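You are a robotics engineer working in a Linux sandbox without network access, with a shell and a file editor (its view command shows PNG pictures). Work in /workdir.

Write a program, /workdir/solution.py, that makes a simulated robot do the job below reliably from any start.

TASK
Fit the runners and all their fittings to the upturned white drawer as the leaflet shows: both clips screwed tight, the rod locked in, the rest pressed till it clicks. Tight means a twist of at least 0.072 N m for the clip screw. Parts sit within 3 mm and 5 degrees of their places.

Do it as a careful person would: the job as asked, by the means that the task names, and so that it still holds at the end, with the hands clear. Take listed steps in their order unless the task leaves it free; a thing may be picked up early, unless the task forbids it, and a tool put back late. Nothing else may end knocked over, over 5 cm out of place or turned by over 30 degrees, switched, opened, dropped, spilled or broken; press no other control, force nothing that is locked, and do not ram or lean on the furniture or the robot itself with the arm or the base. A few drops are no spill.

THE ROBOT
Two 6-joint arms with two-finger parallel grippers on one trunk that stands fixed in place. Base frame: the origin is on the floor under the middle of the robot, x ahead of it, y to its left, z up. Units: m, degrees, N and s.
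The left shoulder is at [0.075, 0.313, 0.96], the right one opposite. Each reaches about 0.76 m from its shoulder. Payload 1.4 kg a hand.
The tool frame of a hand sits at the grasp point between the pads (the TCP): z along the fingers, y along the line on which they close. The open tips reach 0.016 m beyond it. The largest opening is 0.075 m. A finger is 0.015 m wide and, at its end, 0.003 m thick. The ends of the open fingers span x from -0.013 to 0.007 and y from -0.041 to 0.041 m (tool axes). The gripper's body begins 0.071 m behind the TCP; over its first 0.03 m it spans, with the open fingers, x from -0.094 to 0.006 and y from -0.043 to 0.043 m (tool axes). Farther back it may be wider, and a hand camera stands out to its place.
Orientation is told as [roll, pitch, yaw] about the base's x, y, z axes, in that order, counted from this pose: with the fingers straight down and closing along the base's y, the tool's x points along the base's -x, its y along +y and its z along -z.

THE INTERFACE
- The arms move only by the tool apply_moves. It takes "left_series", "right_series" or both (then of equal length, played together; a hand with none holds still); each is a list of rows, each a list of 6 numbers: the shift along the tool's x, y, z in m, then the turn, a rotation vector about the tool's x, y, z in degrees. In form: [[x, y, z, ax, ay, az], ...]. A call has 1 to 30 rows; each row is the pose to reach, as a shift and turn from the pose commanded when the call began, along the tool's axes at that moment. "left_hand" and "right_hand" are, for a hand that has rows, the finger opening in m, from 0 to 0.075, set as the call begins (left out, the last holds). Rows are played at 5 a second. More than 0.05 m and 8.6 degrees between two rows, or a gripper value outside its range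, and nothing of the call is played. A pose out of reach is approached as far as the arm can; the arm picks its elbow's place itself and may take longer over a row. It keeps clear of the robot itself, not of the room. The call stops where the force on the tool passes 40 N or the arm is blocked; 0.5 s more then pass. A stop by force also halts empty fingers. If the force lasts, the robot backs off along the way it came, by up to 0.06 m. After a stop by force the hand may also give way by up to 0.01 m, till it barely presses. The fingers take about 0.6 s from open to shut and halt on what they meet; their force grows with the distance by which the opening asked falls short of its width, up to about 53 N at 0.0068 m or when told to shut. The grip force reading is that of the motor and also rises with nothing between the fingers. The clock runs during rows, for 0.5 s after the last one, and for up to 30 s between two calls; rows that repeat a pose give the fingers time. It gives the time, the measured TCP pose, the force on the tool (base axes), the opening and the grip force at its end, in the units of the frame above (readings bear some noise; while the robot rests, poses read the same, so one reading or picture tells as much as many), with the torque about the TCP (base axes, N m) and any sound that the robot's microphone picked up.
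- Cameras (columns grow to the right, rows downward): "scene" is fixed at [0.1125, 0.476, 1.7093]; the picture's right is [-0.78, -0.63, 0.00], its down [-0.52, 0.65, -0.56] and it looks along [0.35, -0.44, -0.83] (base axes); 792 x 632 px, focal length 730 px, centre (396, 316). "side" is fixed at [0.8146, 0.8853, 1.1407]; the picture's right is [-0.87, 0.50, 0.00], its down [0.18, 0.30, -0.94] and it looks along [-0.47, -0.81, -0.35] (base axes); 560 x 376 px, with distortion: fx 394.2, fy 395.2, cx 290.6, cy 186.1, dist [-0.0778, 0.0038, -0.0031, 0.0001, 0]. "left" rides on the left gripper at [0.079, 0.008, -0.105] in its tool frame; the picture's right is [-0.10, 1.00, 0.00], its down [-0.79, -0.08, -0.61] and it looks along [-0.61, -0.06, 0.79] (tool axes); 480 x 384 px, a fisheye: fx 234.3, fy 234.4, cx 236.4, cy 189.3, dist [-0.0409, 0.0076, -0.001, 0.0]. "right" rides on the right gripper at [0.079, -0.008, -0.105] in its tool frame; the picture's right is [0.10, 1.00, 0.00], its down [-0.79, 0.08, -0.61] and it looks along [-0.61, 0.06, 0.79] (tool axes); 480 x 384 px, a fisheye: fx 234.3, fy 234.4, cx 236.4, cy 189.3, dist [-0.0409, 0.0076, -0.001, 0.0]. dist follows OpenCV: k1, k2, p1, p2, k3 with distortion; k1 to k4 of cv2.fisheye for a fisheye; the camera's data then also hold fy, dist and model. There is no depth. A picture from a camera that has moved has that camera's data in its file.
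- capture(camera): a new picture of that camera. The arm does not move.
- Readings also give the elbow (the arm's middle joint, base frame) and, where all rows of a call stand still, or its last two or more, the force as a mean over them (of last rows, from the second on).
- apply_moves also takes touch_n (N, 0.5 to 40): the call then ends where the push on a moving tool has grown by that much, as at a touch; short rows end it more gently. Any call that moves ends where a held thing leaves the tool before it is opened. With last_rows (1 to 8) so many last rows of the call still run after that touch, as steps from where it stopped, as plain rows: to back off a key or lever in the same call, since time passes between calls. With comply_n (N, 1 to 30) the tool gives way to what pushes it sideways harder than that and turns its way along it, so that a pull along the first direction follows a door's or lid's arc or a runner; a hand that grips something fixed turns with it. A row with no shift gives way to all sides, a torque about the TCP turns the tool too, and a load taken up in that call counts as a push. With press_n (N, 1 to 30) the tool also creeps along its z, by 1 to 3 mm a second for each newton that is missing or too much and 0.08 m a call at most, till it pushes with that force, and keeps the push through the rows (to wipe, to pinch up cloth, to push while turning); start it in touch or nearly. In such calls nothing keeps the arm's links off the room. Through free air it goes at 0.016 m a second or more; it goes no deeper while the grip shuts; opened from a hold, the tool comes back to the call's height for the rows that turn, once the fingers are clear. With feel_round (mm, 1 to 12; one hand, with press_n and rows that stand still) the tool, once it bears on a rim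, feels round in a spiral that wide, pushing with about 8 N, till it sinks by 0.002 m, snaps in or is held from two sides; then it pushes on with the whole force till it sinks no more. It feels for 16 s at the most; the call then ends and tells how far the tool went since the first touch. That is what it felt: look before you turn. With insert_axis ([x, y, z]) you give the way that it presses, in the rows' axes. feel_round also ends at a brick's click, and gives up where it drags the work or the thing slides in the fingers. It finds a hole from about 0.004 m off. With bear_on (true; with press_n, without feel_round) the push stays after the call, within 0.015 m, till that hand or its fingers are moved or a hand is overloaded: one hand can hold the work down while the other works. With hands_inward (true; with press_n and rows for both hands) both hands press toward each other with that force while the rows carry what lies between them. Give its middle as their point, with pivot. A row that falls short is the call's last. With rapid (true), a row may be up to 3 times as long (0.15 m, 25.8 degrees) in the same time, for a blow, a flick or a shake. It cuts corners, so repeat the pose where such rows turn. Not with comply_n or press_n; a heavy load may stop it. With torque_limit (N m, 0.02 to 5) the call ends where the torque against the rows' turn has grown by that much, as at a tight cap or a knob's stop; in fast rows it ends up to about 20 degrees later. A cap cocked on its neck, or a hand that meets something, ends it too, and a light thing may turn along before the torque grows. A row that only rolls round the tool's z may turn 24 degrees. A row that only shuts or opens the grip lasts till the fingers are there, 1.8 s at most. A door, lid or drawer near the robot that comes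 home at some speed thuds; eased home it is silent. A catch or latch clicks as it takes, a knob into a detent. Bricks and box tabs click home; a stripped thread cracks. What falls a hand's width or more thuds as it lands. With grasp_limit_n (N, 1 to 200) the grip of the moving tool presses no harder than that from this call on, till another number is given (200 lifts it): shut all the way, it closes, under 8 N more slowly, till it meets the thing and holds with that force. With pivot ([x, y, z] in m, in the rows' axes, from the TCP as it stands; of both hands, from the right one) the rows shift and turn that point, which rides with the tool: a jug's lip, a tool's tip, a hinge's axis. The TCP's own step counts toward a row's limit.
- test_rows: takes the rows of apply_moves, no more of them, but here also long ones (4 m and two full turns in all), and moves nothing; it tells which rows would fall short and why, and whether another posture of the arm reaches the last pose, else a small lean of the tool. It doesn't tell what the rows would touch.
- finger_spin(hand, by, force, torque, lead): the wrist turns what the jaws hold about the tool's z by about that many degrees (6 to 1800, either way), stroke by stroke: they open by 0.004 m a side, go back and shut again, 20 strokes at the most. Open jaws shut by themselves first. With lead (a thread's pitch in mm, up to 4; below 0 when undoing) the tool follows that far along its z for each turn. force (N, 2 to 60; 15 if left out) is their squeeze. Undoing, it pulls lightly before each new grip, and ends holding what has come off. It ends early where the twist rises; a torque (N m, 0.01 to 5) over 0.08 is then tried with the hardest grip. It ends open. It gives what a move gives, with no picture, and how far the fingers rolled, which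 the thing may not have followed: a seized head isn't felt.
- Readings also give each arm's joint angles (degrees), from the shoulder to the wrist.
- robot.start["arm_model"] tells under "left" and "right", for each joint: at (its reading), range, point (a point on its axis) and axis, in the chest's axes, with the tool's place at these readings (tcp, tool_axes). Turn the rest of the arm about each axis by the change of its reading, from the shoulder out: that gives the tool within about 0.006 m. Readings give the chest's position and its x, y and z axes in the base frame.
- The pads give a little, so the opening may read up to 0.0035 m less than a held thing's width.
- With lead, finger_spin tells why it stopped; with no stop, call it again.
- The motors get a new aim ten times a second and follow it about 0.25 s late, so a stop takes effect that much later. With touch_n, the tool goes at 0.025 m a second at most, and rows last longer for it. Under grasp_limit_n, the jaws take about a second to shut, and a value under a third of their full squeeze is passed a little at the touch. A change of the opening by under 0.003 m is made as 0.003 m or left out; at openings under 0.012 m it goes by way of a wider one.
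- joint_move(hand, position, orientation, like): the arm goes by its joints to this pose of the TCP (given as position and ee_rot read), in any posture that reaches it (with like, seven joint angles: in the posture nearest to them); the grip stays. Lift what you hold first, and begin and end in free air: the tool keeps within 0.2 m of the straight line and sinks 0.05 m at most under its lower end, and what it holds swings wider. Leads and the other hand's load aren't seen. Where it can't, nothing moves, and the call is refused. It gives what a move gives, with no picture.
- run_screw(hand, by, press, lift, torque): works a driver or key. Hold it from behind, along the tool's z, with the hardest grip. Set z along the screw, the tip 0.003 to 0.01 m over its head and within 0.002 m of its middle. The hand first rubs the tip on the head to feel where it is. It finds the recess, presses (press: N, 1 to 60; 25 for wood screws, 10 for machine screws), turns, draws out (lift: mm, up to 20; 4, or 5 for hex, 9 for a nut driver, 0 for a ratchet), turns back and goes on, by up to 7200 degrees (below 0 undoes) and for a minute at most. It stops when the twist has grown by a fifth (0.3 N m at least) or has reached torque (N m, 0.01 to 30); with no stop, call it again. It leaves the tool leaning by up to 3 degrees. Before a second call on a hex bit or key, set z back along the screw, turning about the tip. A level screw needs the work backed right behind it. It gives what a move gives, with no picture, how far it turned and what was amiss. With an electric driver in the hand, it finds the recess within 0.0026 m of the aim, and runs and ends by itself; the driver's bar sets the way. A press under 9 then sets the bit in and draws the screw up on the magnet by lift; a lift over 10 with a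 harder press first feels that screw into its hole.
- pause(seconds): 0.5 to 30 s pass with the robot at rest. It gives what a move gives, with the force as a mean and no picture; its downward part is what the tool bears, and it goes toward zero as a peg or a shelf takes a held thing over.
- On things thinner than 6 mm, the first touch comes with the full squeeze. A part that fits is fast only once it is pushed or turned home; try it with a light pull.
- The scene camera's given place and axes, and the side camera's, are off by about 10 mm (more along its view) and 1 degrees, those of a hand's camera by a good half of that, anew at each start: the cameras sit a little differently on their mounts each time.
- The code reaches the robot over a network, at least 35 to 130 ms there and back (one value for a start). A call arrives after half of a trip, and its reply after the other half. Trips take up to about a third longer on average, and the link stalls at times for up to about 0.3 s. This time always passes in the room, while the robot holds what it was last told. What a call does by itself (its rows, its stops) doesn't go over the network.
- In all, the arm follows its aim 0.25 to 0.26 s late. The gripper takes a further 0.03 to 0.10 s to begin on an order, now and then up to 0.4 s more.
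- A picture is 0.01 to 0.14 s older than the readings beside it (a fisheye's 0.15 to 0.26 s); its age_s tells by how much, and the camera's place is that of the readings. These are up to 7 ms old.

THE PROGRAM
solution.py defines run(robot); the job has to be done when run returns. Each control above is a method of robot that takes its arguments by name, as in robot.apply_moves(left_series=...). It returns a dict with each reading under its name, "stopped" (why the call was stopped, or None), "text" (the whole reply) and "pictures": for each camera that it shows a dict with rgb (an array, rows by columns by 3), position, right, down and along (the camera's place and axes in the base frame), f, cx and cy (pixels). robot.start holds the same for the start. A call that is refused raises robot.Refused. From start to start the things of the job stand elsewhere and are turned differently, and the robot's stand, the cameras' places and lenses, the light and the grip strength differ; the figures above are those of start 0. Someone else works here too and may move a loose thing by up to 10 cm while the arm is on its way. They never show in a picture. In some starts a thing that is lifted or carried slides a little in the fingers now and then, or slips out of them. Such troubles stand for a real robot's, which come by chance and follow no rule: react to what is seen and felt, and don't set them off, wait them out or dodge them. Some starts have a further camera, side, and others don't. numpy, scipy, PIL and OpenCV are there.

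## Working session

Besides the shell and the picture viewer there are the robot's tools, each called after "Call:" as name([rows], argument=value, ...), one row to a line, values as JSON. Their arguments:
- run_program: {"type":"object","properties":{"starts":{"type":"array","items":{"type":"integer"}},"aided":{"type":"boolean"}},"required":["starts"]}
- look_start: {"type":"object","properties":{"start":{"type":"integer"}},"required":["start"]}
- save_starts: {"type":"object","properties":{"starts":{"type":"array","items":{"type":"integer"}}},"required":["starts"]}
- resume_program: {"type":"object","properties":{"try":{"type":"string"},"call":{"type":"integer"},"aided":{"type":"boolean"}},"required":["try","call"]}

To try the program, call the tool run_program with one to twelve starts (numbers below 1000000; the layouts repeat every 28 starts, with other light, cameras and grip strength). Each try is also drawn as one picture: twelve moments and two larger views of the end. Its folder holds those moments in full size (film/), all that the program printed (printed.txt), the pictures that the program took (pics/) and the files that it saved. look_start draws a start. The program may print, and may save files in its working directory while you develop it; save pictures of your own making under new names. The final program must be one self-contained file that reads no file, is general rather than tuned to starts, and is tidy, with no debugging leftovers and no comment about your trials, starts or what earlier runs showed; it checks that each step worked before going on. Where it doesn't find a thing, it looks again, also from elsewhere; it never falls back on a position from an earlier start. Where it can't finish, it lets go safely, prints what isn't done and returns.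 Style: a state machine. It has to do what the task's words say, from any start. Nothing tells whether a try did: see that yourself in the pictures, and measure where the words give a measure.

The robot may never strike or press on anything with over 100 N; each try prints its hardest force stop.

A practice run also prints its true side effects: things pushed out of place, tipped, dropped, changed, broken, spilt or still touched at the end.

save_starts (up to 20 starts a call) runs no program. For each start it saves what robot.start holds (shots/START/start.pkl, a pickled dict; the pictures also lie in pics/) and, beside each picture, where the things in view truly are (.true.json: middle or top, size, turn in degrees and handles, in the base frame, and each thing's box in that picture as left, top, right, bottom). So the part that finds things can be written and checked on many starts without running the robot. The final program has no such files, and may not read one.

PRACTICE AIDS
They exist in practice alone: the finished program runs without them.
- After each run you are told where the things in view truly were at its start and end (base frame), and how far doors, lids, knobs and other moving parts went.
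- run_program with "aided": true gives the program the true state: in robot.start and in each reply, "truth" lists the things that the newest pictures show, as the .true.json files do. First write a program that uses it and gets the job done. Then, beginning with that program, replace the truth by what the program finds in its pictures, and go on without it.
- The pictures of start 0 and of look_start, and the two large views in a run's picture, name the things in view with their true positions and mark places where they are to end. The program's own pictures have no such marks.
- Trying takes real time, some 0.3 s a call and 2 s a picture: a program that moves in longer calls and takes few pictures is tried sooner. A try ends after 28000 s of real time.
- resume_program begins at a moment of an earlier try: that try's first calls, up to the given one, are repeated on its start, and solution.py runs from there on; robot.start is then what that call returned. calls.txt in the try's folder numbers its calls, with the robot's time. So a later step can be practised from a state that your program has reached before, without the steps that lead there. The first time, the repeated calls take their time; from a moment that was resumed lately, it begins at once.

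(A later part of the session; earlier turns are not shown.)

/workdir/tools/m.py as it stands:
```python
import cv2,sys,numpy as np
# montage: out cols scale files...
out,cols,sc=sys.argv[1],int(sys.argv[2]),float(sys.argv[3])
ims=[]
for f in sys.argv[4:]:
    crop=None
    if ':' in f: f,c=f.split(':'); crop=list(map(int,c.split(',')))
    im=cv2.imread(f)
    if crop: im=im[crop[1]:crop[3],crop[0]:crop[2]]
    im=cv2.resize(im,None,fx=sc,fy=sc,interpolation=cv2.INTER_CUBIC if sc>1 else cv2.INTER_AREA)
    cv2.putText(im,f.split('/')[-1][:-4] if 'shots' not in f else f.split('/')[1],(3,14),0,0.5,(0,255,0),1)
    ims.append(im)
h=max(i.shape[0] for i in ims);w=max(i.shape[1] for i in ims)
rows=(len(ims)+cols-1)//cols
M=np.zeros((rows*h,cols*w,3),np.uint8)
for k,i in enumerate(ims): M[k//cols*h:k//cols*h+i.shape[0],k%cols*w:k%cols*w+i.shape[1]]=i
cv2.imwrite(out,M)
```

```bash
cd /workdir; ls; wc -l src/*.py tools/*.py; cat build.sh
```

```text
__pycache__
build.sh
fake
pics
runs
shots
solution.py
src
start0
tools
v
   208 src/a_base.py
   143 src/b_shapes.py
   254 src/c_vision.py
   155 src/d_models.py
   218 src/e_arm.py
   161 src/f_scene.py
   203 src/g_space.py
   303 src/h_grasp.py
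   228 src/i_find.py
   576 src/j_job.py
     2 src/x_all.py
    29 src/x_dev.py
    30 src/x_e1.py
    42 src/x_fric.py
    19 src/x_fric2.py
    68 src/x_ins.py
     6 src/x_mode.py
    12 src/x_probe.py
    47 src/x_run.py
    31 src/x_simple.py
    27 src/x_survey.py
    12 src/x_survey2.py
    18 src/x_survey3.py
     9 tools/a.py
    12 tools/b.py
    38 tools/ba.py
    19 tools/c.py
    18 tools/c2.py
    19 tools/c3.py
    39 tools/c4.py
    12 tools/crops.py
    67 tools/dev.py
    93 tools/fake.py
    47 tools/fit_grip.py
    47 tools/fit_grip2.py
    48 tools/fit_scene.py
    28 tools/gm.py
    21 tools/loose.py
    17 tools/m.py
    17 tools/o1.py
    13 tools/o2.py
    53 tools/pm.py
    12 tools/t1.py
    13 tools/t_board.py
    18 tools/t_leaf.py
    29 tools/t_mount.py
    25 tools/t_plan.py
    25 tools/t_sight.py
    21 tools/t_spots.py
    13 tools/v_spots.py
     9 tools/vq.py
  3574 total
#!/bin/sh
# usage: build.sh module...   (core modules are always included)
cd /workdir/src && cat a_base.py b_shapes.py c_vision.py d_models.py e_arm.py f_scene.py g_space.py $(for m in "$@"; do echo $m.py; done) > ../solution.py && python -m py_compile ../solution.py
```

```bash
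cd /workdir; cat src/j_job.py
```

```text
# ---------------------------------------------------------------- the job

STEPS = (('clip',), ('screw',), ('lever', 'wheel'), ('runner',), ('damper', 'buffer'), ('bearing',), ('rod',), ('lock',))
SURVEY = ((-0.15, 0.38), (0.06, 0.44), (0.19, 0.33), (0.195, 0.13), (-0.185, 0.19))
WIDER_SURVEY = ((-0.06, 0.06), (0.06, 0.08), (-0.02, 0.2), (-0.08, 0.52), (0.13, 0.52), (0.24, 0.22), (0.22, 0.0), (-0.17, 0.03))
ENTRIES = {'clip': vec(5, 0, 0) * MM, 'runner': vec(4, -4, 0) * MM}
PUSHES = {'clip': (10,), 'runner': (16, 22, 26, 30, 34), 'rod': (6,), 'screw': ()}
MOST_TRIES, MOST_DABS = 12, 14
TIGHT, ROLL_SPRING, ROUND_HEAD = 0.072, 7.5, 0.019


class Trouble(Exception):
    """A move didn't go as planned."""


def must(done):
    if not done:
        raise Trouble


def raised(T, height, way=EZ):
    return shifted(T, height * way)


class Holes:
    """Where the holes may truly be, from where they are thought to be; they are less sure along the line of sight."""

    PLACES = np.array([[x, y, 0] for x in range(-20, 21) for y in range(-20, 21)]) * 0.25 * MM

    def __init__(self, along, spread):
        miss = np.hypot(self.PLACES @ along / 0.001, self.PLACES @ np.cross(EZ, along) / 0.00065) / spread
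        self.belief = np.exp(-0.5 * miss ** 2) + 0.12 * np.exp(-0.5 * (miss / 2.2) ** 2)

    def rule_out(self, place):
        self.belief *= 1 - 0.85 * np.exp(-0.5 * ((self.PLACES - place)[:, :2] ** 2).sum(1) / 0.0006 ** 2)

    def likeliest(self):
        return self.PLACES[cv2.GaussianBlur(self.belief.reshape(41, 41), (0, 0), 2.5).argmax()]


class Job:
    """The state machine. Each state is a method that returns the next one, or None when there is no more to do."""

    def __init__(self, robot, scene, board):
        self.robot, self.scene, self.ground = robot, scene, ground_heights()
        self.arms = {hand: Arm(robot, hand, board) for hand in SIGN}
        self.arm = self.arms['left']
        self.order = [p for i, kinds in enumerate(STEPS) for hand in ('left', 'right', 'right', 'left')[2 * (i % 2):][:2]
                      for kind in kinds for p in scene.parts if (p.kind.name, p.hand) == (kind, hand)]
        self.part = self.plan = self.held = self.target = None
        self.width, self.sure, self.rounds = 0.0, False, 0

    # ------------------------------------------------------------ moving and looking

    def space(self, without=None):
        return Space(self.ground, self.scene.landmarks(without) + self.scene.surroundings(without)[1:])

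    def load(self):
        return None if self.held is None else self.part.body(self.held)

    def use(self, hand):
        if self.arm.hand != hand:
            self.go(self.arm.rest, WIDEST)
            self.arm = self.arms[hand]

    def go(self, goal, opening=None, space=None):
        arm, load = self.arm, self.load()
        arm.opening = arm.opening if opening is None else max(opening, arm.opening)
        points = None if load is None else apply(load.T, load.shape.points[::3])
        stops, fault = route(arm, space or self.space(), goal, points)
        note('go', len(stops), fault)
        must(arm.glide(stops, opening))
        if arm.adrift:
            must(arm.settle(arm.calibration.true(goal)) and arm.glide([goal]))

    def hover(self, T, opening=None, lowest=0.012):
        """Goes to a free place above the tool pose T; gives the poses that lead down from there."""
        arm, load, way, space = self.arm, self.load(), approach(T), self.space()
        heights = lowest + np.arange(6) * 0.007
        p = T[:3, 3] + np.outer(heights, way)
        R = np.repeat(T[None, :3, :3], len(p), 0)
        q, room = arm.calibration.joints_many(R, p)
        levels = space.clearance(arm.hand, R, p, q, arm.width if opening is None else opening, TRAVEL + 1)
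        if load is not None:
            levels = np.minimum(levels, space.levels(apply(load.T, load.shape.points[::3]) @ R[0].T + p[:, None], 0, TRAVEL + 1))
        height = heights[np.argmax(levels - 0.01 * np.arange(len(p)) + 9 * np.minimum(room - 0.3, 0))]
        self.go(arm.joints_for(raised(T, height, way)), opening, space)
        return np.r_[height, np.linspace(height, 0, 2 + int(height / 0.007))[:-1]]

    def look(self):
        part = self.part if self.part is not None and self.part.state != 'slot' else None
        expected = self.arm.pose()
        view = look(self.arm, self.scene, part, self.load())
        note_view(self, view, expected)
        return view

    def look_at(self, point, distance, others=()):
        q = viewpoint(self.arm, self.space(), point, distance, [v.T[:3, 3] for v in others])
        if q is None:
            return []
        self.go(q, WIDEST)
        return [self.look()]

    def rise(self, height, opening=None):
        """Draws the hand straight up, shaking it so that it doesn't drag."""
        arm, T = self.arm, self.arm.pose()
        way = EZ if self.held is not None else approach(T)
        poses = [raised(T, h, way) for h in np.r_[0.002, 0.005, np.linspace(0.009, height, 1 + int(height / 0.009))]]
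        poses = [P for P, room in zip(poses, arm.calibration.joints_many(*stack(poses))[1]) if room > -1] or poses[:1]
        if arm.adrift:
            must(arm.settle(poses[-1], poses[:-1], opening))
        else:
            must(arm.play(arm.through(poses) + [arm.aim(arm.joints_for(poses[-1]))], opening))

    def reach(self, T, by=(), close=0.0015, **options):
        """Settles at T until the hand is that close to it; gives the distance that is left."""
        must(self.arm.settle(T, by, **options))
        for _ in range(3):
            if norm(self.arm.miss(T) * vec(1, 1, 0.8)) > close:
                must(self.arm.settle(T))
        note('reach', self.arm.miss(T) * 1e3, np.degrees(self.arm.bias) * 10)
        return norm(self.arm.miss(T))

    def refit(self, view, T, prior):
        """The score, cover and pose with which the part in hand or at rest fits a view near the pose T."""
        part, scene = self.part, self.scene
        body = part.body(T)
        fit = Fit([view], [body], scene.landmarks(part) + scene.surroundings(part), body.centre(), prior, None, (5, 3.5, 2.5, 1.5), 300)
        return fit.score * (fit.count > 8), fit.M @ T

    def shows(self, view, T):
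        """Whether the part's colour shows where it would at the pose T; None if the view can't tell."""
        body = self.part.body(T)
        drawn, shown = Patch(view, self.scene, self.part, body.centre(), body.shape.radius).cover(body)
        note('cover', drawn, shown)
        return None if drawn < 40 else bool(shown > 0.4 * drawn)

    def lose(self, place):
        self.part.state, self.part.hint, self.held, self.arm.burden = 'lost', place, None, 0.0
        return self.choose

    # ------------------------------------------------------------ finding the parts

    def survey(self):
        for hand in ('right', 'left'):
            self.use(hand)
            self.arm.find_mount(self.robot.start['pictures'][hand])
            must(self.arm.glide([self.arm.rest]))
            views = [self.look()] + self.tour(SURVEY)
            for part in self.scene.parts:
                if part.hand == hand:
                    drawn, shown = sum(Patch(v, self.scene, part, part.body().centre(), part.shape.radius).cover(part.body()) for v in views)
                    part.state = 'lost' if shown < 0.25 * drawn else 'slot'
            note('missing', [p.name for p in self.scene.parts if p.state == 'lost'])
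            self.identify(views, [p for p in self.scene.parts if p.hand == hand])
        return self.choose

    def tour(self, places):
        points = [vec(x, y * self.arm.side, 0) for x, y in places]
        space = self.space()
        return [v for point in points for v in self.look_at(point + (space.height(point) + 0.008) * EZ, 0.23)]

    def identify(self, views, parts):
        """Takes a closer look at whatever the views show that could be one of these parts, while any is lost."""
        spots = [(spot, k) for k, view in enumerate(views) for spot in spots_in(view, self.scene)]
        backing = [len({j for other, j in spots if other.family == spot.family and norm(other.place - spot.place) < 0.018})
                   for spot, _ in spots]
        spots = list(zip([spot for spot, _ in spots], backing))
        for _ in range(3 + 2 * sum(p.state == 'lost' for p in parts)):
            ranked = [(spot.unlike(p) - 2.0 * min(n, 3), spot) for spot, n in spots for p in parts if p.state == 'lost']
            unlike, spot = min(ranked, key=lambda r: r[0], default=(math.inf, None))
            if unlike > 5:
                return
            found = self.inspect(spot.place, [p for p in parts if p.state == 'lost' and spot.unlike(p) < 14])
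            note('spot', spot.place * 1e3, round(unlike, 1), found and found.name)
            points = spot.place[None] if found is None else apply(found.T, found.shape.points)
            spots = [(s, n) for s, n in spots if s.family != spot.family or np.linalg.norm(points - s.place, axis=1).min() > 0.012]

    def inspect(self, place, parts, views=()):
        """Looks at a place from several sides until it is clear which of the parts lies there, and how; gives that part."""
        views, best = list(views), None
        for count in range(2, 5):
            while len(views) < count:
                more = self.look_at(place, 0.15, views)
                if not more:
                    break
                views += more
            if not views:
                return None
            space = self.space()
            sightings = sorted((Sighting(p, views, self.scene, space, place) for p in parts), key=lambda s: -s.score)
            best = sightings[0]
            lead = min([best.lead] + [best.score - s.score for s in sightings[1:]])
            note('sighting', [(s.part.name, round(s.score, 2)) for s in sightings], round(lead, 2), best.T is not None and told_off(self, best.part, best.T))
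            if best.score < 0.25 or best.score < 0.4 and count > 2 or best.score > 0.6 and lead > 0.05 or len(views) < count:
                break
            place = best.part.body(best.T).centre()
        if best.score < 0.45:
            return None
        best.part.T, best.part.state, best.part.hint = best.T, 'loose', None
        return best.part

    def find(self):
        part, hint = self.part, self.part.hint
        other = 'right' if part.hand == 'left' else 'left'
        part.tries += 1
        if hint is not None:
            self.use(part.hand if hint[1] * part.side > -0.15 else other)
            views = []
            for distance in (0.2, 0.25):
                if part.state == 'lost':
                    views += self.look_at(hint, distance, views)
                    self.identify(views, [part])
            if part.state == 'lost':
                self.inspect(hint, [part])
        for hand, places in ((part.hand, SURVEY), (part.hand, WIDER_SURVEY), (other, SURVEY + WIDER_SURVEY)):
            if part.state == 'lost':
                self.use(hand)
                views = self.tour(places)
                drawn, shown = sum(Patch(v, self.scene, part, part.slot[:3, 3], 2 * part.shape.radius).cover(part.body(part.slot)) for v in views)
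                if drawn > 100 and shown > 0.55 * drawn and not part.failed:
                    part.T, part.state = part.slot, 'slot'
                self.identify(views, [p for p in self.scene.parts if p.hand == part.hand])
        part.hint = None
        part.tries += 3 * (part.state == 'lost')
        return self.choose

    # ------------------------------------------------------------ taking and carrying

    def choose(self):
        self.part = part = next((p for p in self.order if p.state != 'home'), None)
        if part is None:
            return self.review
        note_part(self)
        if part.tries > MOST_TRIES:
            return None
        if part.state == 'lost':
            return self.find
        self.use(part.hand)
        return self.tighten if part.state == 'set' and part.kind.name == 'screw' else self.take

    def take(self):
        part, arm = self.part, self.arm
        part.tries += 1
        self.plan = Plan(arm, part, self.space(part))
        take = self.plan.take(part.failed)
        note_take(self, take)
        if take is None:
            return self.lose(part.body().centre())
        top = apply(part.T, part.hull)[:, 2].max() - apply(take.tool, TIP * EZ)[2]
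        heights = self.hover(take.tool, take.opening, min(max(top, 0.006), 0.022) + 0.007)
        view = self.look()
        if part.state == 'loose' or part.kind.name == 'rod':
            prior = stiffness((0.0015, 0.0015, 0.0012), (1.5, 1.5, 4)) if part.state == 'loose' else stiffness((0.01, 0.0004, 0.0004), 0.3)
        else:
            prior = stiffness(0.0004, 0.7)
        score, T = self.refit(view, part.T, prior)
        shown = self.shows(view, T)
        note('hover', round(score, 2), shown, off(T, part.T), told_off(self, part, T))
        if shown is False or score < (0.2 if shown else 0.3) or part.apart(T, part.T) > 0.006:
            return self.lose(part.body().centre())
        M, part.T = T @ inv(part.T), T
        tool, way = M @ take.tool, approach(take.tool)
        if self.reach(tool, [raised(tool, h, way) for h in heights]) > 0.003:
            part.failed.append(take.tool)
            self.rise(heights[0])
            return self.lose(part.body().centre()) if part.state == 'loose' else self.choose
        must(arm.hold(4, 0.0, grasp_limit_n=200))
        note('shut', arm.width, take.width, arm.squeeze)
        if arm.width < 0.003:
            part.failed.append(take.tool)
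            must(arm.hold(3, take.opening))
            self.rise(heights[0])
            return self.lose(part.body().centre())
        fitting = -0.0042 < arm.width - take.width < 0.001
        self.sure, self.width = part.state != 'loose' and fitting, max(arm.width + MM, take.width * fitting)
        seated, part.state, self.held = part.state == 'set', 'held', take.held
        view = self.look()
        self.held = self.squared(inv(view.tool) @ M @ take.lying, take.held)
        self.sure = self.see_held(view, 2.0 if take.skewed else 1.0, True) or self.sure
        part.failed += [] if self.sure else [take.tool]
        arm.burden, arm.burden_at, arm.heard, self.rounds = part.kind.weight, apply(self.held, part.balance), [], 0
        if seated:
            self.target = part.nearest(part.seat, view.tool @ self.held)
            return self.press
        self.rise(0.012 + (0.012 if part.kind.name in ('screw', 'rod') else 0.004))
        return self.carry

    @staticmethod
    def squared(held, planned):
        """The part's pose in the hand once the pads have turned and pushed it to lie flat between them."""
        axis, middle = planned[1, :3], apply(inv(planned), GRIP_POINT)
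        swing = np.cross(held[:3, :3] @ axis, EY)
        held = nudge(np.r_[0, 0, 0, unit(swing) * math.asin(min(norm(swing), 1))], apply(held, middle)) @ held
        return shifted(held, -apply(held, middle)[1] * EY)

    def see_held(self, view, doubt=1.0, resting=False):
        """Corrects the part's pose in the hand from a view; tells whether the view showed it convincingly."""
        part, tool = self.part, view.tool
        fixed, R, pivot = self.scene.landmarks(part) + self.scene.surroundings(part), tool[:3, :3], apply(tool, GRIP_POINT)
        body = part.body(tool @ self.held)
        prior = stiffness(vec(0.7 * doubt, 0.25, 0.7 * doubt) * MM, (0.6, 1.5 * doubt, 0.6), R)
        ray = unit(pivot - view.T[:3, 3])
        prior[:3, :3] += np.outer(EZ, EZ) / (0.35 * doubt * MM) ** 2 if resting else np.outer(ray, ray) / (0.12 * MM) ** 2
        best = Fit([view], [body], fixed, pivot, prior, None, (4, 2.5, 1.5), 300)
        first = best.score
        if best.score < 0.5:
            prior = stiffness((0.003, 0.0003, 0.003), (0.8, 20, 0.8), R)
            for swing in (0, -15, 15, -35, 35):
                turned_by = nudge(np.r_[0, 0, 0, R[:, 1] * math.radians(swing)], pivot)
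                for start in best_swings(view, [body.moved(turned_by)], fixed, 12, keep=1 + (swing == 0)):
                    shift = (apply(start, pivot) - pivot) @ R * vec(1, 0, 1) @ R.T
                    fit = Fit([view], [body], fixed, pivot, prior, shifted(turned_by, shift), (5, 3.5, 2.5, 1.5), 300)
                    if fit.score > max(best.score, first + 0.12, 0.42) and fit.count > 15:
                        best = fit
        note('held', round(first, 2), round(best.score, 2), best.count, off(inv(tool) @ best.M @ body.T, self.held), told_off(self, part, best.M @ body.T))
        if best.score > 0.25 and best.count > 8:
            self.held = inv(tool) @ best.M @ body.T
        return best.score > 0.33 and best.count > 8

    def holding(self):
        must(self.arm.width > 0.003)

    def carry(self):
        self.holding()
        place = self.plan.leave(self.held, self.width, self.sure)
        note_leave(self, place)
        if place is None:
            self.target = raised(self.arm.pose() @ self.held, -0.01)
            return self.lay
        self.target = place[0]
        return self.insert if place[1] else self.lay

    def lay(self):
        """Lays the held part down, to take it anew."""
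        part, arm, space = self.part, self.arm, self.space()
        tool = self.target @ inv(self.held)
        heights = self.hover(tool)
        self.holding()
        self.see_held(self.look())
        corners = apply(tool @ self.held, part.hull)
        tips = skin_at(tool[None, :3, :3], tool[None, :3, 3], self.width + 0.007)[0]
        points = np.vstack([corners, tips])
        clear = points[:, 2] - space.height(points)
        tool = raised(tool, -clear.min())
        must(arm.land(tool, points[clear.argmin()], 0.5, [raised(tool, h) for h in heights]))
        self.release()
        place = part.body().centre()
        note('laid', place * 1e3, told(self, part, place))
        return self.choose if self.inspect(place, [part]) else self.lose(place)

    def release(self):
        part, arm, T, space = self.part, self.arm, self.arm.pose(), self.space()
        gaps = np.minimum(self.width + 2 * vec(6, 3.5, 1.7) * MM, WIDEST)
        levels = space.clearance(arm.hand, *stack([raised(T, MM)] * 3), np.tile(arm.q, (3, 1)), gaps, 2)
        part.T, part.state, self.held, arm.burden = T @ self.held, 'loose', None, 0.0
        must(arm.hold(2, gaps[np.argmax(levels + vec(0, 0.1, 0.2) * (levels == 0))]))
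        self.rise(0.028)

    # ------------------------------------------------------------ fitting

    def at(self, height, aside=0.0):
        """The tool's pose for the held part this high over its seat."""
        return shifted(self.target, height * EZ + aside) @ inv(self.held)

    def offset(self):
        """Where the held part's pegs are, from where they are to be."""
        return apply(self.arm.pose() @ self.held, self.part.pegs) - apply(self.target, self.part.pegs)

    def push(self, steps, aside=0.0, rest=1):
        """Pushes the held part straight down, shaking; each step is a height and a force."""
        arm, point = self.arm, apply(self.target, self.part.pegs) + aside
        path = [arm.pushing(self.at(height, aside), -force * EZ, point) for height, force in steps]
        return arm.play(arm.shaken(path, 1.15 * (-1.0) ** np.arange(len(path))) + path[-1:] * rest)

    def insert(self):
        """Dabs the pegs where their holes most likely are, until they sink in."""
        part, arm, depth = self.part, self.arm, self.part.kind.depth
        entry = ENTRIES.get(part.kind.name, 0 * EZ) * vec(1, part.side, 1)
        heights = self.hover(self.at(depth + 0.003, entry), lowest=0.006)
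        self.holding()
        view = self.look()
        if not self.see_held(view) and self.rounds:
            self.sure = False
            return self.carry
        if len(heights) > 4:
            must(arm.settle(self.at(depth + 0.008, entry), [self.at(depth + 0.003 + h, entry) for h in heights[:-1]]))
            view, heights = self.look(), heights[-1:]
            self.see_held(view)
        holes = Holes(unit((apply(self.target, part.pegs) - view.T[:3, 3]) * vec(1, 1, 0) + 1e-6), 1 + 0.6 * self.rounds)
        drift, point = np.zeros(6), apply(self.target, part.pegs)
        for dab in range(MOST_DABS):
            aside = holes.likeliest()
            swing = nudge(np.r_[0, 0, 0, 0, 0, (0, 1, 0, -1)[dab % 4] * (dab > 5) * 0.0007 / part.shape.radius], point)
            way = [self.at(depth + 0.003 + h, aside + entry * min(h / 0.005, 1)) for h in heights]
            must(arm.land(swing @ self.at(depth, aside), point + aside, 2.5, way, drift))
            if self.offset()[2] < depth - 0.0011:
                must(self.push([(self.offset()[2] - h * MM, f) for h, f in ((0.5, 3), (1, 4), (1.5, 4))], self.offset() * vec(1, 1, 0)))
            self.holding()
            offset = self.offset()
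            note('dab', aside * 1e3, off(arm.pose() @ self.held, self.target), told(self, part, self.target[:3, 3]))
            if offset[2] < depth - 0.0026:
                return self.press
            touching = offset[2] < depth + 0.0026
            heights = () if touching else (0.012, 0.012, 0.006, 0.003)
            if touching:
                drift += 0.55 * np.clip(arm.q - arm.joints_for(swing @ self.at(offset[2], aside)), -PLAY, PLAY)
                holes.rule_out(offset)
            if dab % 4 == 1 or not touching:
                self.see_landed(touching)
        self.rise(0.02)
        self.rounds += 1
        self.sure = self.rounds < 2
        return self.carry

    def see_landed(self, touching):
        """Looks at the held part; the height at which it touches tells how far it is from the camera."""
        view = self.look()
        self.see_held(view)
        if touching:
            ray = unit(apply(view.tool, GRIP_POINT) - view.T[:3, 3])
            slide = np.clip(self.part.kind.depth - self.offset()[2], -0.002, 0.002) * ray * ray[2] / (ray[2] ** 2 + 0.15)
            self.held = inv(view.tool) @ shifted(view.tool @ self.held, 0.6 * slide)

    def press(self):
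        """Pushes the part home in the grip, until it clicks."""
        part, arm, name, force = self.part, self.arm, self.part.kind.name, 3.0
        if name in ('screw', 'rod'):
            must(self.push([(h, 2) for h in np.linspace(self.offset()[2], part.kind.stands, 6)] + [(part.kind.stands, 3)] * 2))
        for goal in PUSHES.get(name, (17, 22, 27, 31)):
            if self.clicked():
                break
            height = np.clip(self.offset()[2], 0, part.kind.depth)
            done = self.push(zip(np.linspace(height, 0.5 * MM, 5), np.linspace(force, goal, 5)), rest=2)
            force = goal if done else 0.0
            note('push', goal, off(arm.pose() @ self.held, self.target), arm.force, arm.heard, told(self, part, self.target[:3, 3]))
            if not done:
                break
        if force > 3:
            self.push([(max(self.offset()[2], 0), f) for f in np.linspace(force, 4 if name == 'runner' else 1.5, 5)[1:]])
        self.holding()
        self.release()
        return self.check

    def clicked(self):
        sounds = [s for s in self.arm.heard if s in ('snap', 'click', 'pop')]
        return bool(sounds) and sounds[-1] != 'pop'

    def check(self):
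        """Looks whether the part that was let go sits in its place."""
        part, name = self.part, self.part.kind.name
        expected = raised(self.target, part.kind.stands)
        view = self.look()
        score, T = self.refit(view, expected, stiffness((0.0007, 0.0007, 0.0015), 1.5))
        note('check', round(score, 2), off(T, expected), self.arm.heard, told(self, part, self.target[:3, 3]))
        if self.clicked():
            part.T, part.state = self.target, 'home'
        elif score < 0.25 or part.apart(T, expected) > 0.0035:
            return self.lose(part.body(expected).centre())
        elif name in ('clip', 'rod'):
            part.T, part.state = self.target, 'home'
        else:
            part.T, part.state = raised(expected, MM * (name != 'screw')), 'set'
        return self.choose

    def strokes(self, space):
        """Tool poses at the screw's head, from the start to the end of the longest turn that the hand can make."""
        arm, best = self.arm, []
        for lean in (12, 6, 18, 0):
            R = np.array([turn(EZ, yaw) @ turn(EY, -lean) @ DOWN for yaw in range(220, -221, -10)])
            p = self.part.seat[:3, 3] + 0.0012 * EZ + math.sin(math.radians(lean)) * 0.003 * EZ - R @ vec(0.002 + lean / 12e3, 0, TIP)
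            q, room = arm.calibration.joints_many(R, p)
            free = (room > 3) & (space.clearance(arm.hand, R, p + 0.001 * EZ, q, 0.016, 2) > 1)
            runs = [run[free[run]] for run in np.split(np.arange(len(R)), np.flatnonzero(~free))]
            run = max(runs, key=len)
            run = run[max(len(run) - 21, 0) // 2:][:21]
            if len(run) > len(best) + 2:
                best = [pose(R[i], p[i]) for i in run]
        return best

    def tighten(self):
        """Turns the screw in by its head, stroke by stroke, until it resists with well over the twist asked."""
        part, arm = self.part, self.arm
        part.tries += 1
        poses = self.strokes(self.space(part))
        note('strokes', len(poses), poses and between(poses[0][:3, 2], -EZ))
        must(len(poses) > 3)
        way = [raised(poses[0], h) for h in self.hover(poses[0], ROUND_HEAD, 0.014)]
        self.look()
        back, squeeze, turned_by = [], 42, 0
        for stroke in range(480 // len(poses)):
            self.reach(poses[0], way, 0.0022, opening=ROUND_HEAD, first=back, rapid=True)
            must(arm.hold(3, 0.0, grasp_limit_n=squeeze))
            gripped, free = 0.006 < arm.width < 0.0105, True
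            if gripped:
                path = arm.led([arm.joints_for(T) for T in poses[::-2][::-1]])
                free = arm.play(path + path[-1:], rapid=True, torque_limit=0.1)
                turned_by += 10 * len(poses) - 15
            note('stroke', turned_by, free, arm.width, arm.squeeze, arm.miss(poses[-1]) * 1e3, told(self, part, part.seat[:3, 3]))
            if not gripped or not free or turned_by > 2500:
                must(arm.hold(2, ROUND_HEAD))
                self.rise(0.012)
                if gripped and self.twist(poses[len(poses) // 2], squeeze) > 1.25 * TIGHT:
                    part.T, part.state = part.seat, 'home'
                    return self.choose
                squeeze = 200 if turned_by > 2300 else squeeze
                back, way = [], [raised(poses[0], h) for h in self.hover(poses[0], ROUND_HEAD, 0.012)]
                self.look()
            else:
                lift = 0.011 - 0.005 * min(turned_by / 2200, 1)
                back = [solve(arm.hand, arm.command)] * 2 + arm.led([arm.joints_for(raised(T, lift)) for T in poses[-1:] + poses[::-2]])
                way = [raised(poses[0], 0.005)]
        self.target, arm.heard = part.seat, []
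        return self.check

    def twist(self, T, squeeze):
        """The twist with which the screw resists, told by how much farther the wrist trails when the fingers grip it."""
        arm, head = self.arm, self.part.seat[:3, 3]

        def trail(start, degrees):
            poses = [nudge(np.r_[0, 0, 0, 0, 0, -math.radians(degrees + a)], head) @ start for a in (2, 4, 6, 6)]
            must(arm.play([arm.aim(arm.joints_for(P)) for P in poses]))
            return solve(arm.hand, arm.command)[5] - arm.q[5]

        self.go(arm.joints_for(raised(T, 0.012)))
        empty = [trail(raised(T, 0.012), a) for a in (0, 6)]
        self.reach(T, [raised(T, h) for h in (0.012, 0.009, 0.005)])
        must(arm.hold(3, 0.0, grasp_limit_n=squeeze))
        loaded = [trail(T, a) for a in (0, 6, 12)]
        note('twist', np.degrees(empty) * 10, np.degrees(loaded) * 10, arm.reply[arm.hand + '_moment'][2], told(self, self.part, head))
        must(arm.hold(2, ROUND_HEAD))
        self.rise(0.02)
        return ROLL_SPRING * (np.mean(loaded) - np.mean(empty))

    # ------------------------------------------------------------ ending

    def review(self):
        return None

    def recover(self):
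        """Gets clear after a move was stopped, and goes on with the part if it is still in the hand."""
        part, arm = self.part, self.arm
        if part is not None:
            part.tries += 1
        place = apply(arm.pose(), GRIP_POINT)
        arm.hold(3)
        if self.held is not None and arm.width > 0.003:
            self.rise(0.025)
            return self.carry if part.tries <= MOST_TRIES else self.lay
        if self.held is not None or part is not None and part.state == 'lost':
            self.lose(place * vec(1, 1, 0) + (self.space().height(place) + 0.006) * EZ)
        self.rise(0.03, min(arm.width + 0.008, WIDEST))
        return self.survey if part is None else self.choose

    def leave(self):
        self.go(self.arm.rest, None if self.held is not None else WIDEST)


def run(robot):
    scene = Scene()
    board = find_board(robot.start['pictures'], scene)
    if board is None:
        print('Nothing is done: the board with the drawer was not found.')
        return
    job = Job(robot, scene, board)
    state, troubles = job.survey, 0
    while state is not None and troubles < 40:
        try:
            state = state()
        except (Trouble, robot.Refused):
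            state, troubles = job.recover, troubles + 1
    job.leave()
    left = [part.name for part in job.order if part.state != 'home']
    print('Not fitted: ' + ', '.join(left) if left else 'All parts are fitted.')
```

```bash
cd /workdir; cat src/e_arm.py
```

```text
# ---------------------------------------------------------------- one arm

PLAY = np.radians([0.35, 1.2, 0.9, 0.7, 0.55, 0.6])
SPRING = vec(80, 80, 80, 10, 10, 10)
SHAKE = PLAY * vec(1, -1, 1, -1, 1, 1)
SWINGS = (1.9, -1.45, 0.9)
USUAL_BIAS = np.radians([0.03, 0.1, 0.2, 0, 0, 0.08])
FLOOR = LOW + vec(0.02, 0.02, 0.33, 0.02, 0.02, 0.02)


class Calibration:
    """Learns the true tool pose, in the board frame, for the joint angles that are read.

    The state holds the base's pose, joint offsets, the tool's offset, backlash, sag and a local remainder.
    """

    SPREAD = np.r_[[0.025, 0.025, 0.012], np.radians([1, 1, 2]), np.radians([0.6, 1.0, 1.0, 3.5, 2.0, 1.5]), [0.003, 0.003, 0.005],
                   np.radians([1.0] * 3), np.radians([0.08] * 6), np.radians([0, 1.5, 1.5, 4.0, 2.0, 0])]
    USUAL = np.r_[np.zeros(14), 0.005, np.zeros(3), np.radians([0.22, 0.08, 0.03, 0.08, 0.13, 0.08, 0, 2.0, -1.0, 5.0, 2.5, 0])]
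    LOCAL = np.r_[[0.0006] * 3, np.radians([0.12] * 3)]

    def __init__(self, hand, board):
        self.hand, self.start, self.pivot = hand, inv(board), vec(0, 0.2 * SIGN[hand], 0.1)
        self.x = np.r_[self.USUAL, np.zeros(6)]
        self.P = np.diag(np.r_[self.SPREAD, self.LOCAL] ** 2)
        self.last, self.base = None, self.start

    def _kept(self, q):
        return 0.0 if self.last is None else math.exp(-norm(q - self.last) / 0.5)

    def _bent(self, q, lag=0.0):
        return q + self.x[6:12] + self.x[18:24] * np.tanh(lag / PLAY) + self.x[24:30] * levers(q)

    def _features(self, q, lag):
        T, none = self.true(q, lag), np.zeros((3, 3))
        J, R = np.kron(np.eye(2), self.base[:3, :3]) @ jacobian(self.hand, self._bent(q[None], lag)[0]), T[:3, :3]
        lever = np.cross(np.eye(3), T[:3, 3] - self.pivot).T
        return np.hstack([np.r_[np.eye(3), none], np.r_[lever, np.eye(3)], J, np.r_[R, none], np.r_[none, R],
                          J * np.tanh(lag / PLAY), J * levers(q[None])])

    def doubt(self, q):
        F = self._features(q, 0.0)
        return F @ self.P[:-6, :-6] @ F.T + np.diag(self.LOCAL ** 2)

    def true_many(self, q, lag=0.0):
        R, p = forward_many(self.hand, self._bent(q, lag))
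        return self.base[:3, :3] @ R @ exp3(self.x[15:18]), apply(self.base, p + R @ self.x[12:15])

    def true(self, q, lag=0.0):
        (R,), (p,) = self.true_many(q[None], lag)
        return nudge(self._kept(q) * self.x[-6:], p) @ pose(R, p)

    def joints_many(self, R, p):
        """Joint angles, and their room, at which the tool truly has these many poses."""
        back = inv(self.base)
        R = back[:3, :3] @ R @ exp3(-self.x[15:18])
        q = bent = solve_many(self.hand, R, apply(back, p) - R @ self.x[12:15])
        for _ in range(3):
            q = q + bent - self._bent(q)
        return q, np.where(bent[:, 2] > FORE_BEND + 0.05, room_of(self.hand, q), -10)

    def joints(self, T):
        q = self.joints_many(T[None, :3, :3], T[None, :3, 3])[0][0]
        T = nudge(-self._kept(q) * self.x[-6:], T[:3, 3]) @ T
        return self.joints_many(T[None, :3, :3], T[None, :3, 3])[0][0]

    def learn(self, q, lag, T, before, after):
        """Takes in a tool pose T that was fitted under the covariance before and came out with the covariance after."""
        kept, expected = self._kept(q), self.true(q, lag)
        fade = np.r_[np.ones(len(self.x) - 6), [kept] * 6]
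        self.x, self.P, self.last = self.x * fade, self.P * np.outer(fade, fade), q
        self.P[-6:, -6:] += np.diag(self.LOCAL ** 2 * (1.03 - kept ** 2))
        H, miss = np.c_[self._features(q, lag), np.eye(6)], offset_of(T @ inv(expected), expected[:3, 3])
        if miss @ np.linalg.solve(before, miss) > 20:
            self.P[:2, :2] += 0.5 * np.outer(miss[:2], miss[:2])
            self.P[-6:, -6:] += 0.25 * np.outer(miss, miss)
        news = np.linalg.inv(after) - np.linalg.inv(before)
        gain = self.P @ H.T @ np.linalg.inv(np.eye(6) + news @ H @ self.P @ H.T)
        self.x, self.P = self.x + gain @ np.linalg.solve(after, miss), self.P - gain @ news @ H @ self.P
        self.base = nudge(self.x[:6], self.pivot) @ self.start


class Arm:
    """Moves one hand. Its joints are soft springs with friction, so fine moves shake them loose."""

    def __init__(self, robot, hand, board):
        self.robot, self.hand, self.side = robot, hand, SIGN[hand]
        self.gripper, self.calibration = Gripper(hand), Calibration(hand, board)
        self.mount = self.gripper.camera
        self.opening, self.heard, self.bias, self.adrift = WIDEST, [], USUAL_BIAS, False
        self.burden, self.burden_at = 0.0, np.zeros(3)
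        self.rest = solve(hand, pose(DOWN, (0.27, 0.42 * self.side, 0.97)))
        self.take(robot.start)
        self.command = self.read

    def take(self, reply):
        self.reply, self.read = reply, read_pose(self.hand, reply)
        self.q = solve(self.hand, self.read)
        self.listen(reply)
        self.width, self.squeeze = reply[self.hand + '_grip_width'], reply[self.hand + '_grasp_force']
        self.force = np.array(reply.get(self.hand + '_mean force', reply[self.hand + '_ft_force']))

    def listen(self, reply):
        self.heard += re.findall('snap|click|pop|crack|thud', str(reply.get('heard', '')))

    def lag(self):
        return np.clip(self.q - solve(self.hand, self.command), -2 * PLAY, 2 * PLAY)

    def pose(self):
        return self.calibration.true(self.q, self.lag())

    def joints_for(self, T):
        return self.calibration.joints(T)

    def play(self, path, opening=None, **options):
        """Commands these joint angles in turn, one a row; tells whether all were played."""
        poses = []
        for q in path:
            T, before = forward(self.hand, np.clip(q, FLOOR, HIGH - 0.02)), poses[-1] if poses else self.command
            shift, swing = gap(before, T)
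            n = int(max(shift / 0.048, swing / 8.3) / (3 if options.get('rapid') else 1)) + 1
            poses += [blend(before, T, (i + 1) / n) for i in range(n)]
        if opening is not None:
            self.opening = options[self.hand + '_hand'] = float(np.clip(opening, 0, WIDEST))
        for first in range(0, len(poses), 30):
            rows = poses[first:first + 30]
            self.take(self.robot.apply_moves(**{self.hand + '_series': rows_of(self.command, rows)}, **options))
            self.command = rows[-1]
            if self.reply['stopped'] or any('out of reach' in key for key in self.reply):
                self.command, self.adrift = self.read, True
                return False
        return True

    def hold(self, rows=1, opening=None, **options):
        return self.play([solve(self.hand, self.command)] * rows, opening, **options)

    def flex(self, q, force, point):
        """How far the joints give under a force at a point of the tool."""
        lever = forward(self.hand, q)[:3, :3] @ point
        return jacobian(self.hand, q).T @ np.r_[force, np.cross(lever, force)] / SPRING

    def aim(self, q):
        """The command under which the arm, with what it carries, rests at these joint angles."""
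        return q - self.bias - self.flex(q, -self.burden * EZ, self.burden_at)

    def led(self, path):
        """Rows along these joint angles in which each joint's command leads it by its friction's play."""
        return [self.aim(q) + PLAY * np.clip((q - before) / 0.003, -1, 1) for before, q in zip([self.q] + path, path)]

    def glide(self, goals, opening=None):
        """Goes through these joint angles, straight in joint space."""
        path, q = [], self.q
        for goal in goals:
            middle = [forward(self.hand, q + (goal - q) * s) for s in (0, 0.5, 1)]
            shift, swing = np.add(gap(*middle[:2]), gap(*middle[1:]))
            n = int(max(shift / 0.04, swing / 7.5, np.abs(goal - q).max() / 0.2)) + 1
            path += [q + (goal - q) * (i + 1) / n for i in range(n)]
            q = goal
        path = self.led(path)
        done = self.play(path + path[-1:] * 2, opening)
        self.adrift |= np.abs((self.q - q) / PLAY).max() > 3
        return done

    @staticmethod
    def shaken(centres, sizes):
        """Rows that swing every joint about these centres, by so many times its friction's play."""
        return [q + size * SHAKE for q, size in zip(centres, sizes) for _ in (0, 1)]

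    def through(self, poses, size=1.25):
        """Rows that lead through these true poses, swinging so that friction doesn't bend the way."""
        return self.shaken([self.aim(self.joints_for(T)) for T in poses], size * (-1.0) ** np.arange(len(poses), 0, -1))

    def settle(self, T, by=(), opening=None, first=(), **options):
        """Comes to rest at the true pose T in free air, by way of some poses; learns what its command is off by."""
        goal = self.joints_for(T)
        q = self.aim(goal)
        done = self.play(list(first) + self.through(by) + self.shaken([q] * 3, SWINGS) + [q], opening, **options)
        if done and self.adrift:
            self.command, self.adrift = forward(self.hand, self.aim(self.q)), False
        elif done:
            self.bias = self.bias + 0.5 * np.clip(self.q - goal, -0.7 * PLAY, 0.7 * PLAY)
        return done

    def land(self, T, point, force, by=(), drift=0.0):
        """Shakes the hand to rest just over the pose T, lowers it by the shoulder alone and bears on lightly at the point."""
        goal = self.joints_for(T)
        lower = np.eye(6)[1] / -jacobian(self.hand, goal)[2, 1]
        over, down = self.aim(goal) - drift - 0.003 * lower, 0.004 * lower + PLAY * np.eye(6)[1]
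        load, wrist = self.flex(goal, -force * EZ, apply(inv(T), point)), SHAKE * (SPRING < 20)
        bearing = [over + down + share * load + swing * wrist for share, swing in ((0.6, 1), (1, 1), (1, -1), (1, -1), (1, 0))]
        return self.play(self.through(by) + self.shaken([over] * 3, SWINGS) + [over + 0.6 * down, over + down] + bearing)

    def miss(self, T):
        return self.pose()[:3, 3] - T[:3, 3]

    def pushing(self, T, force, point):
        """The command that makes the tool, held at T, push with this force through this point."""
        q = self.joints_for(T)
        return self.aim(q) + self.flex(q, force, apply(inv(T), point))

    def view(self):
        reply = self.robot.capture(camera=self.hand)
        self.listen(reply)
        view = View(reply['pictures'][self.hand])
        view.T = self.pose() @ self.mount
        view.own = self.gripper.bodies(self.width, inv(self.mount))
        return view

    def find_mount(self, picture):
        """Takes the camera's true place on the gripper from the outlines of the fingers; tells how well they fit."""
        view, bodies = View(picture), self.gripper.bodies(self.width)
        view.T = self.gripper.camera
        eye, prior = view.T[:3, 3], stiffness((0.004, 0.004, 0.009), 0.45, view.T[:3, :3])
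        fit = max((Fit([view], bodies, [], eye, prior, start, (6, 4, 2.5, 1.5, 1.5)) for start in best_moves(view, bodies, eye, prior)),
                  key=lambda fit: fit.score)
        self.mount = inv(fit.M) @ view.T
        return fit.score
```

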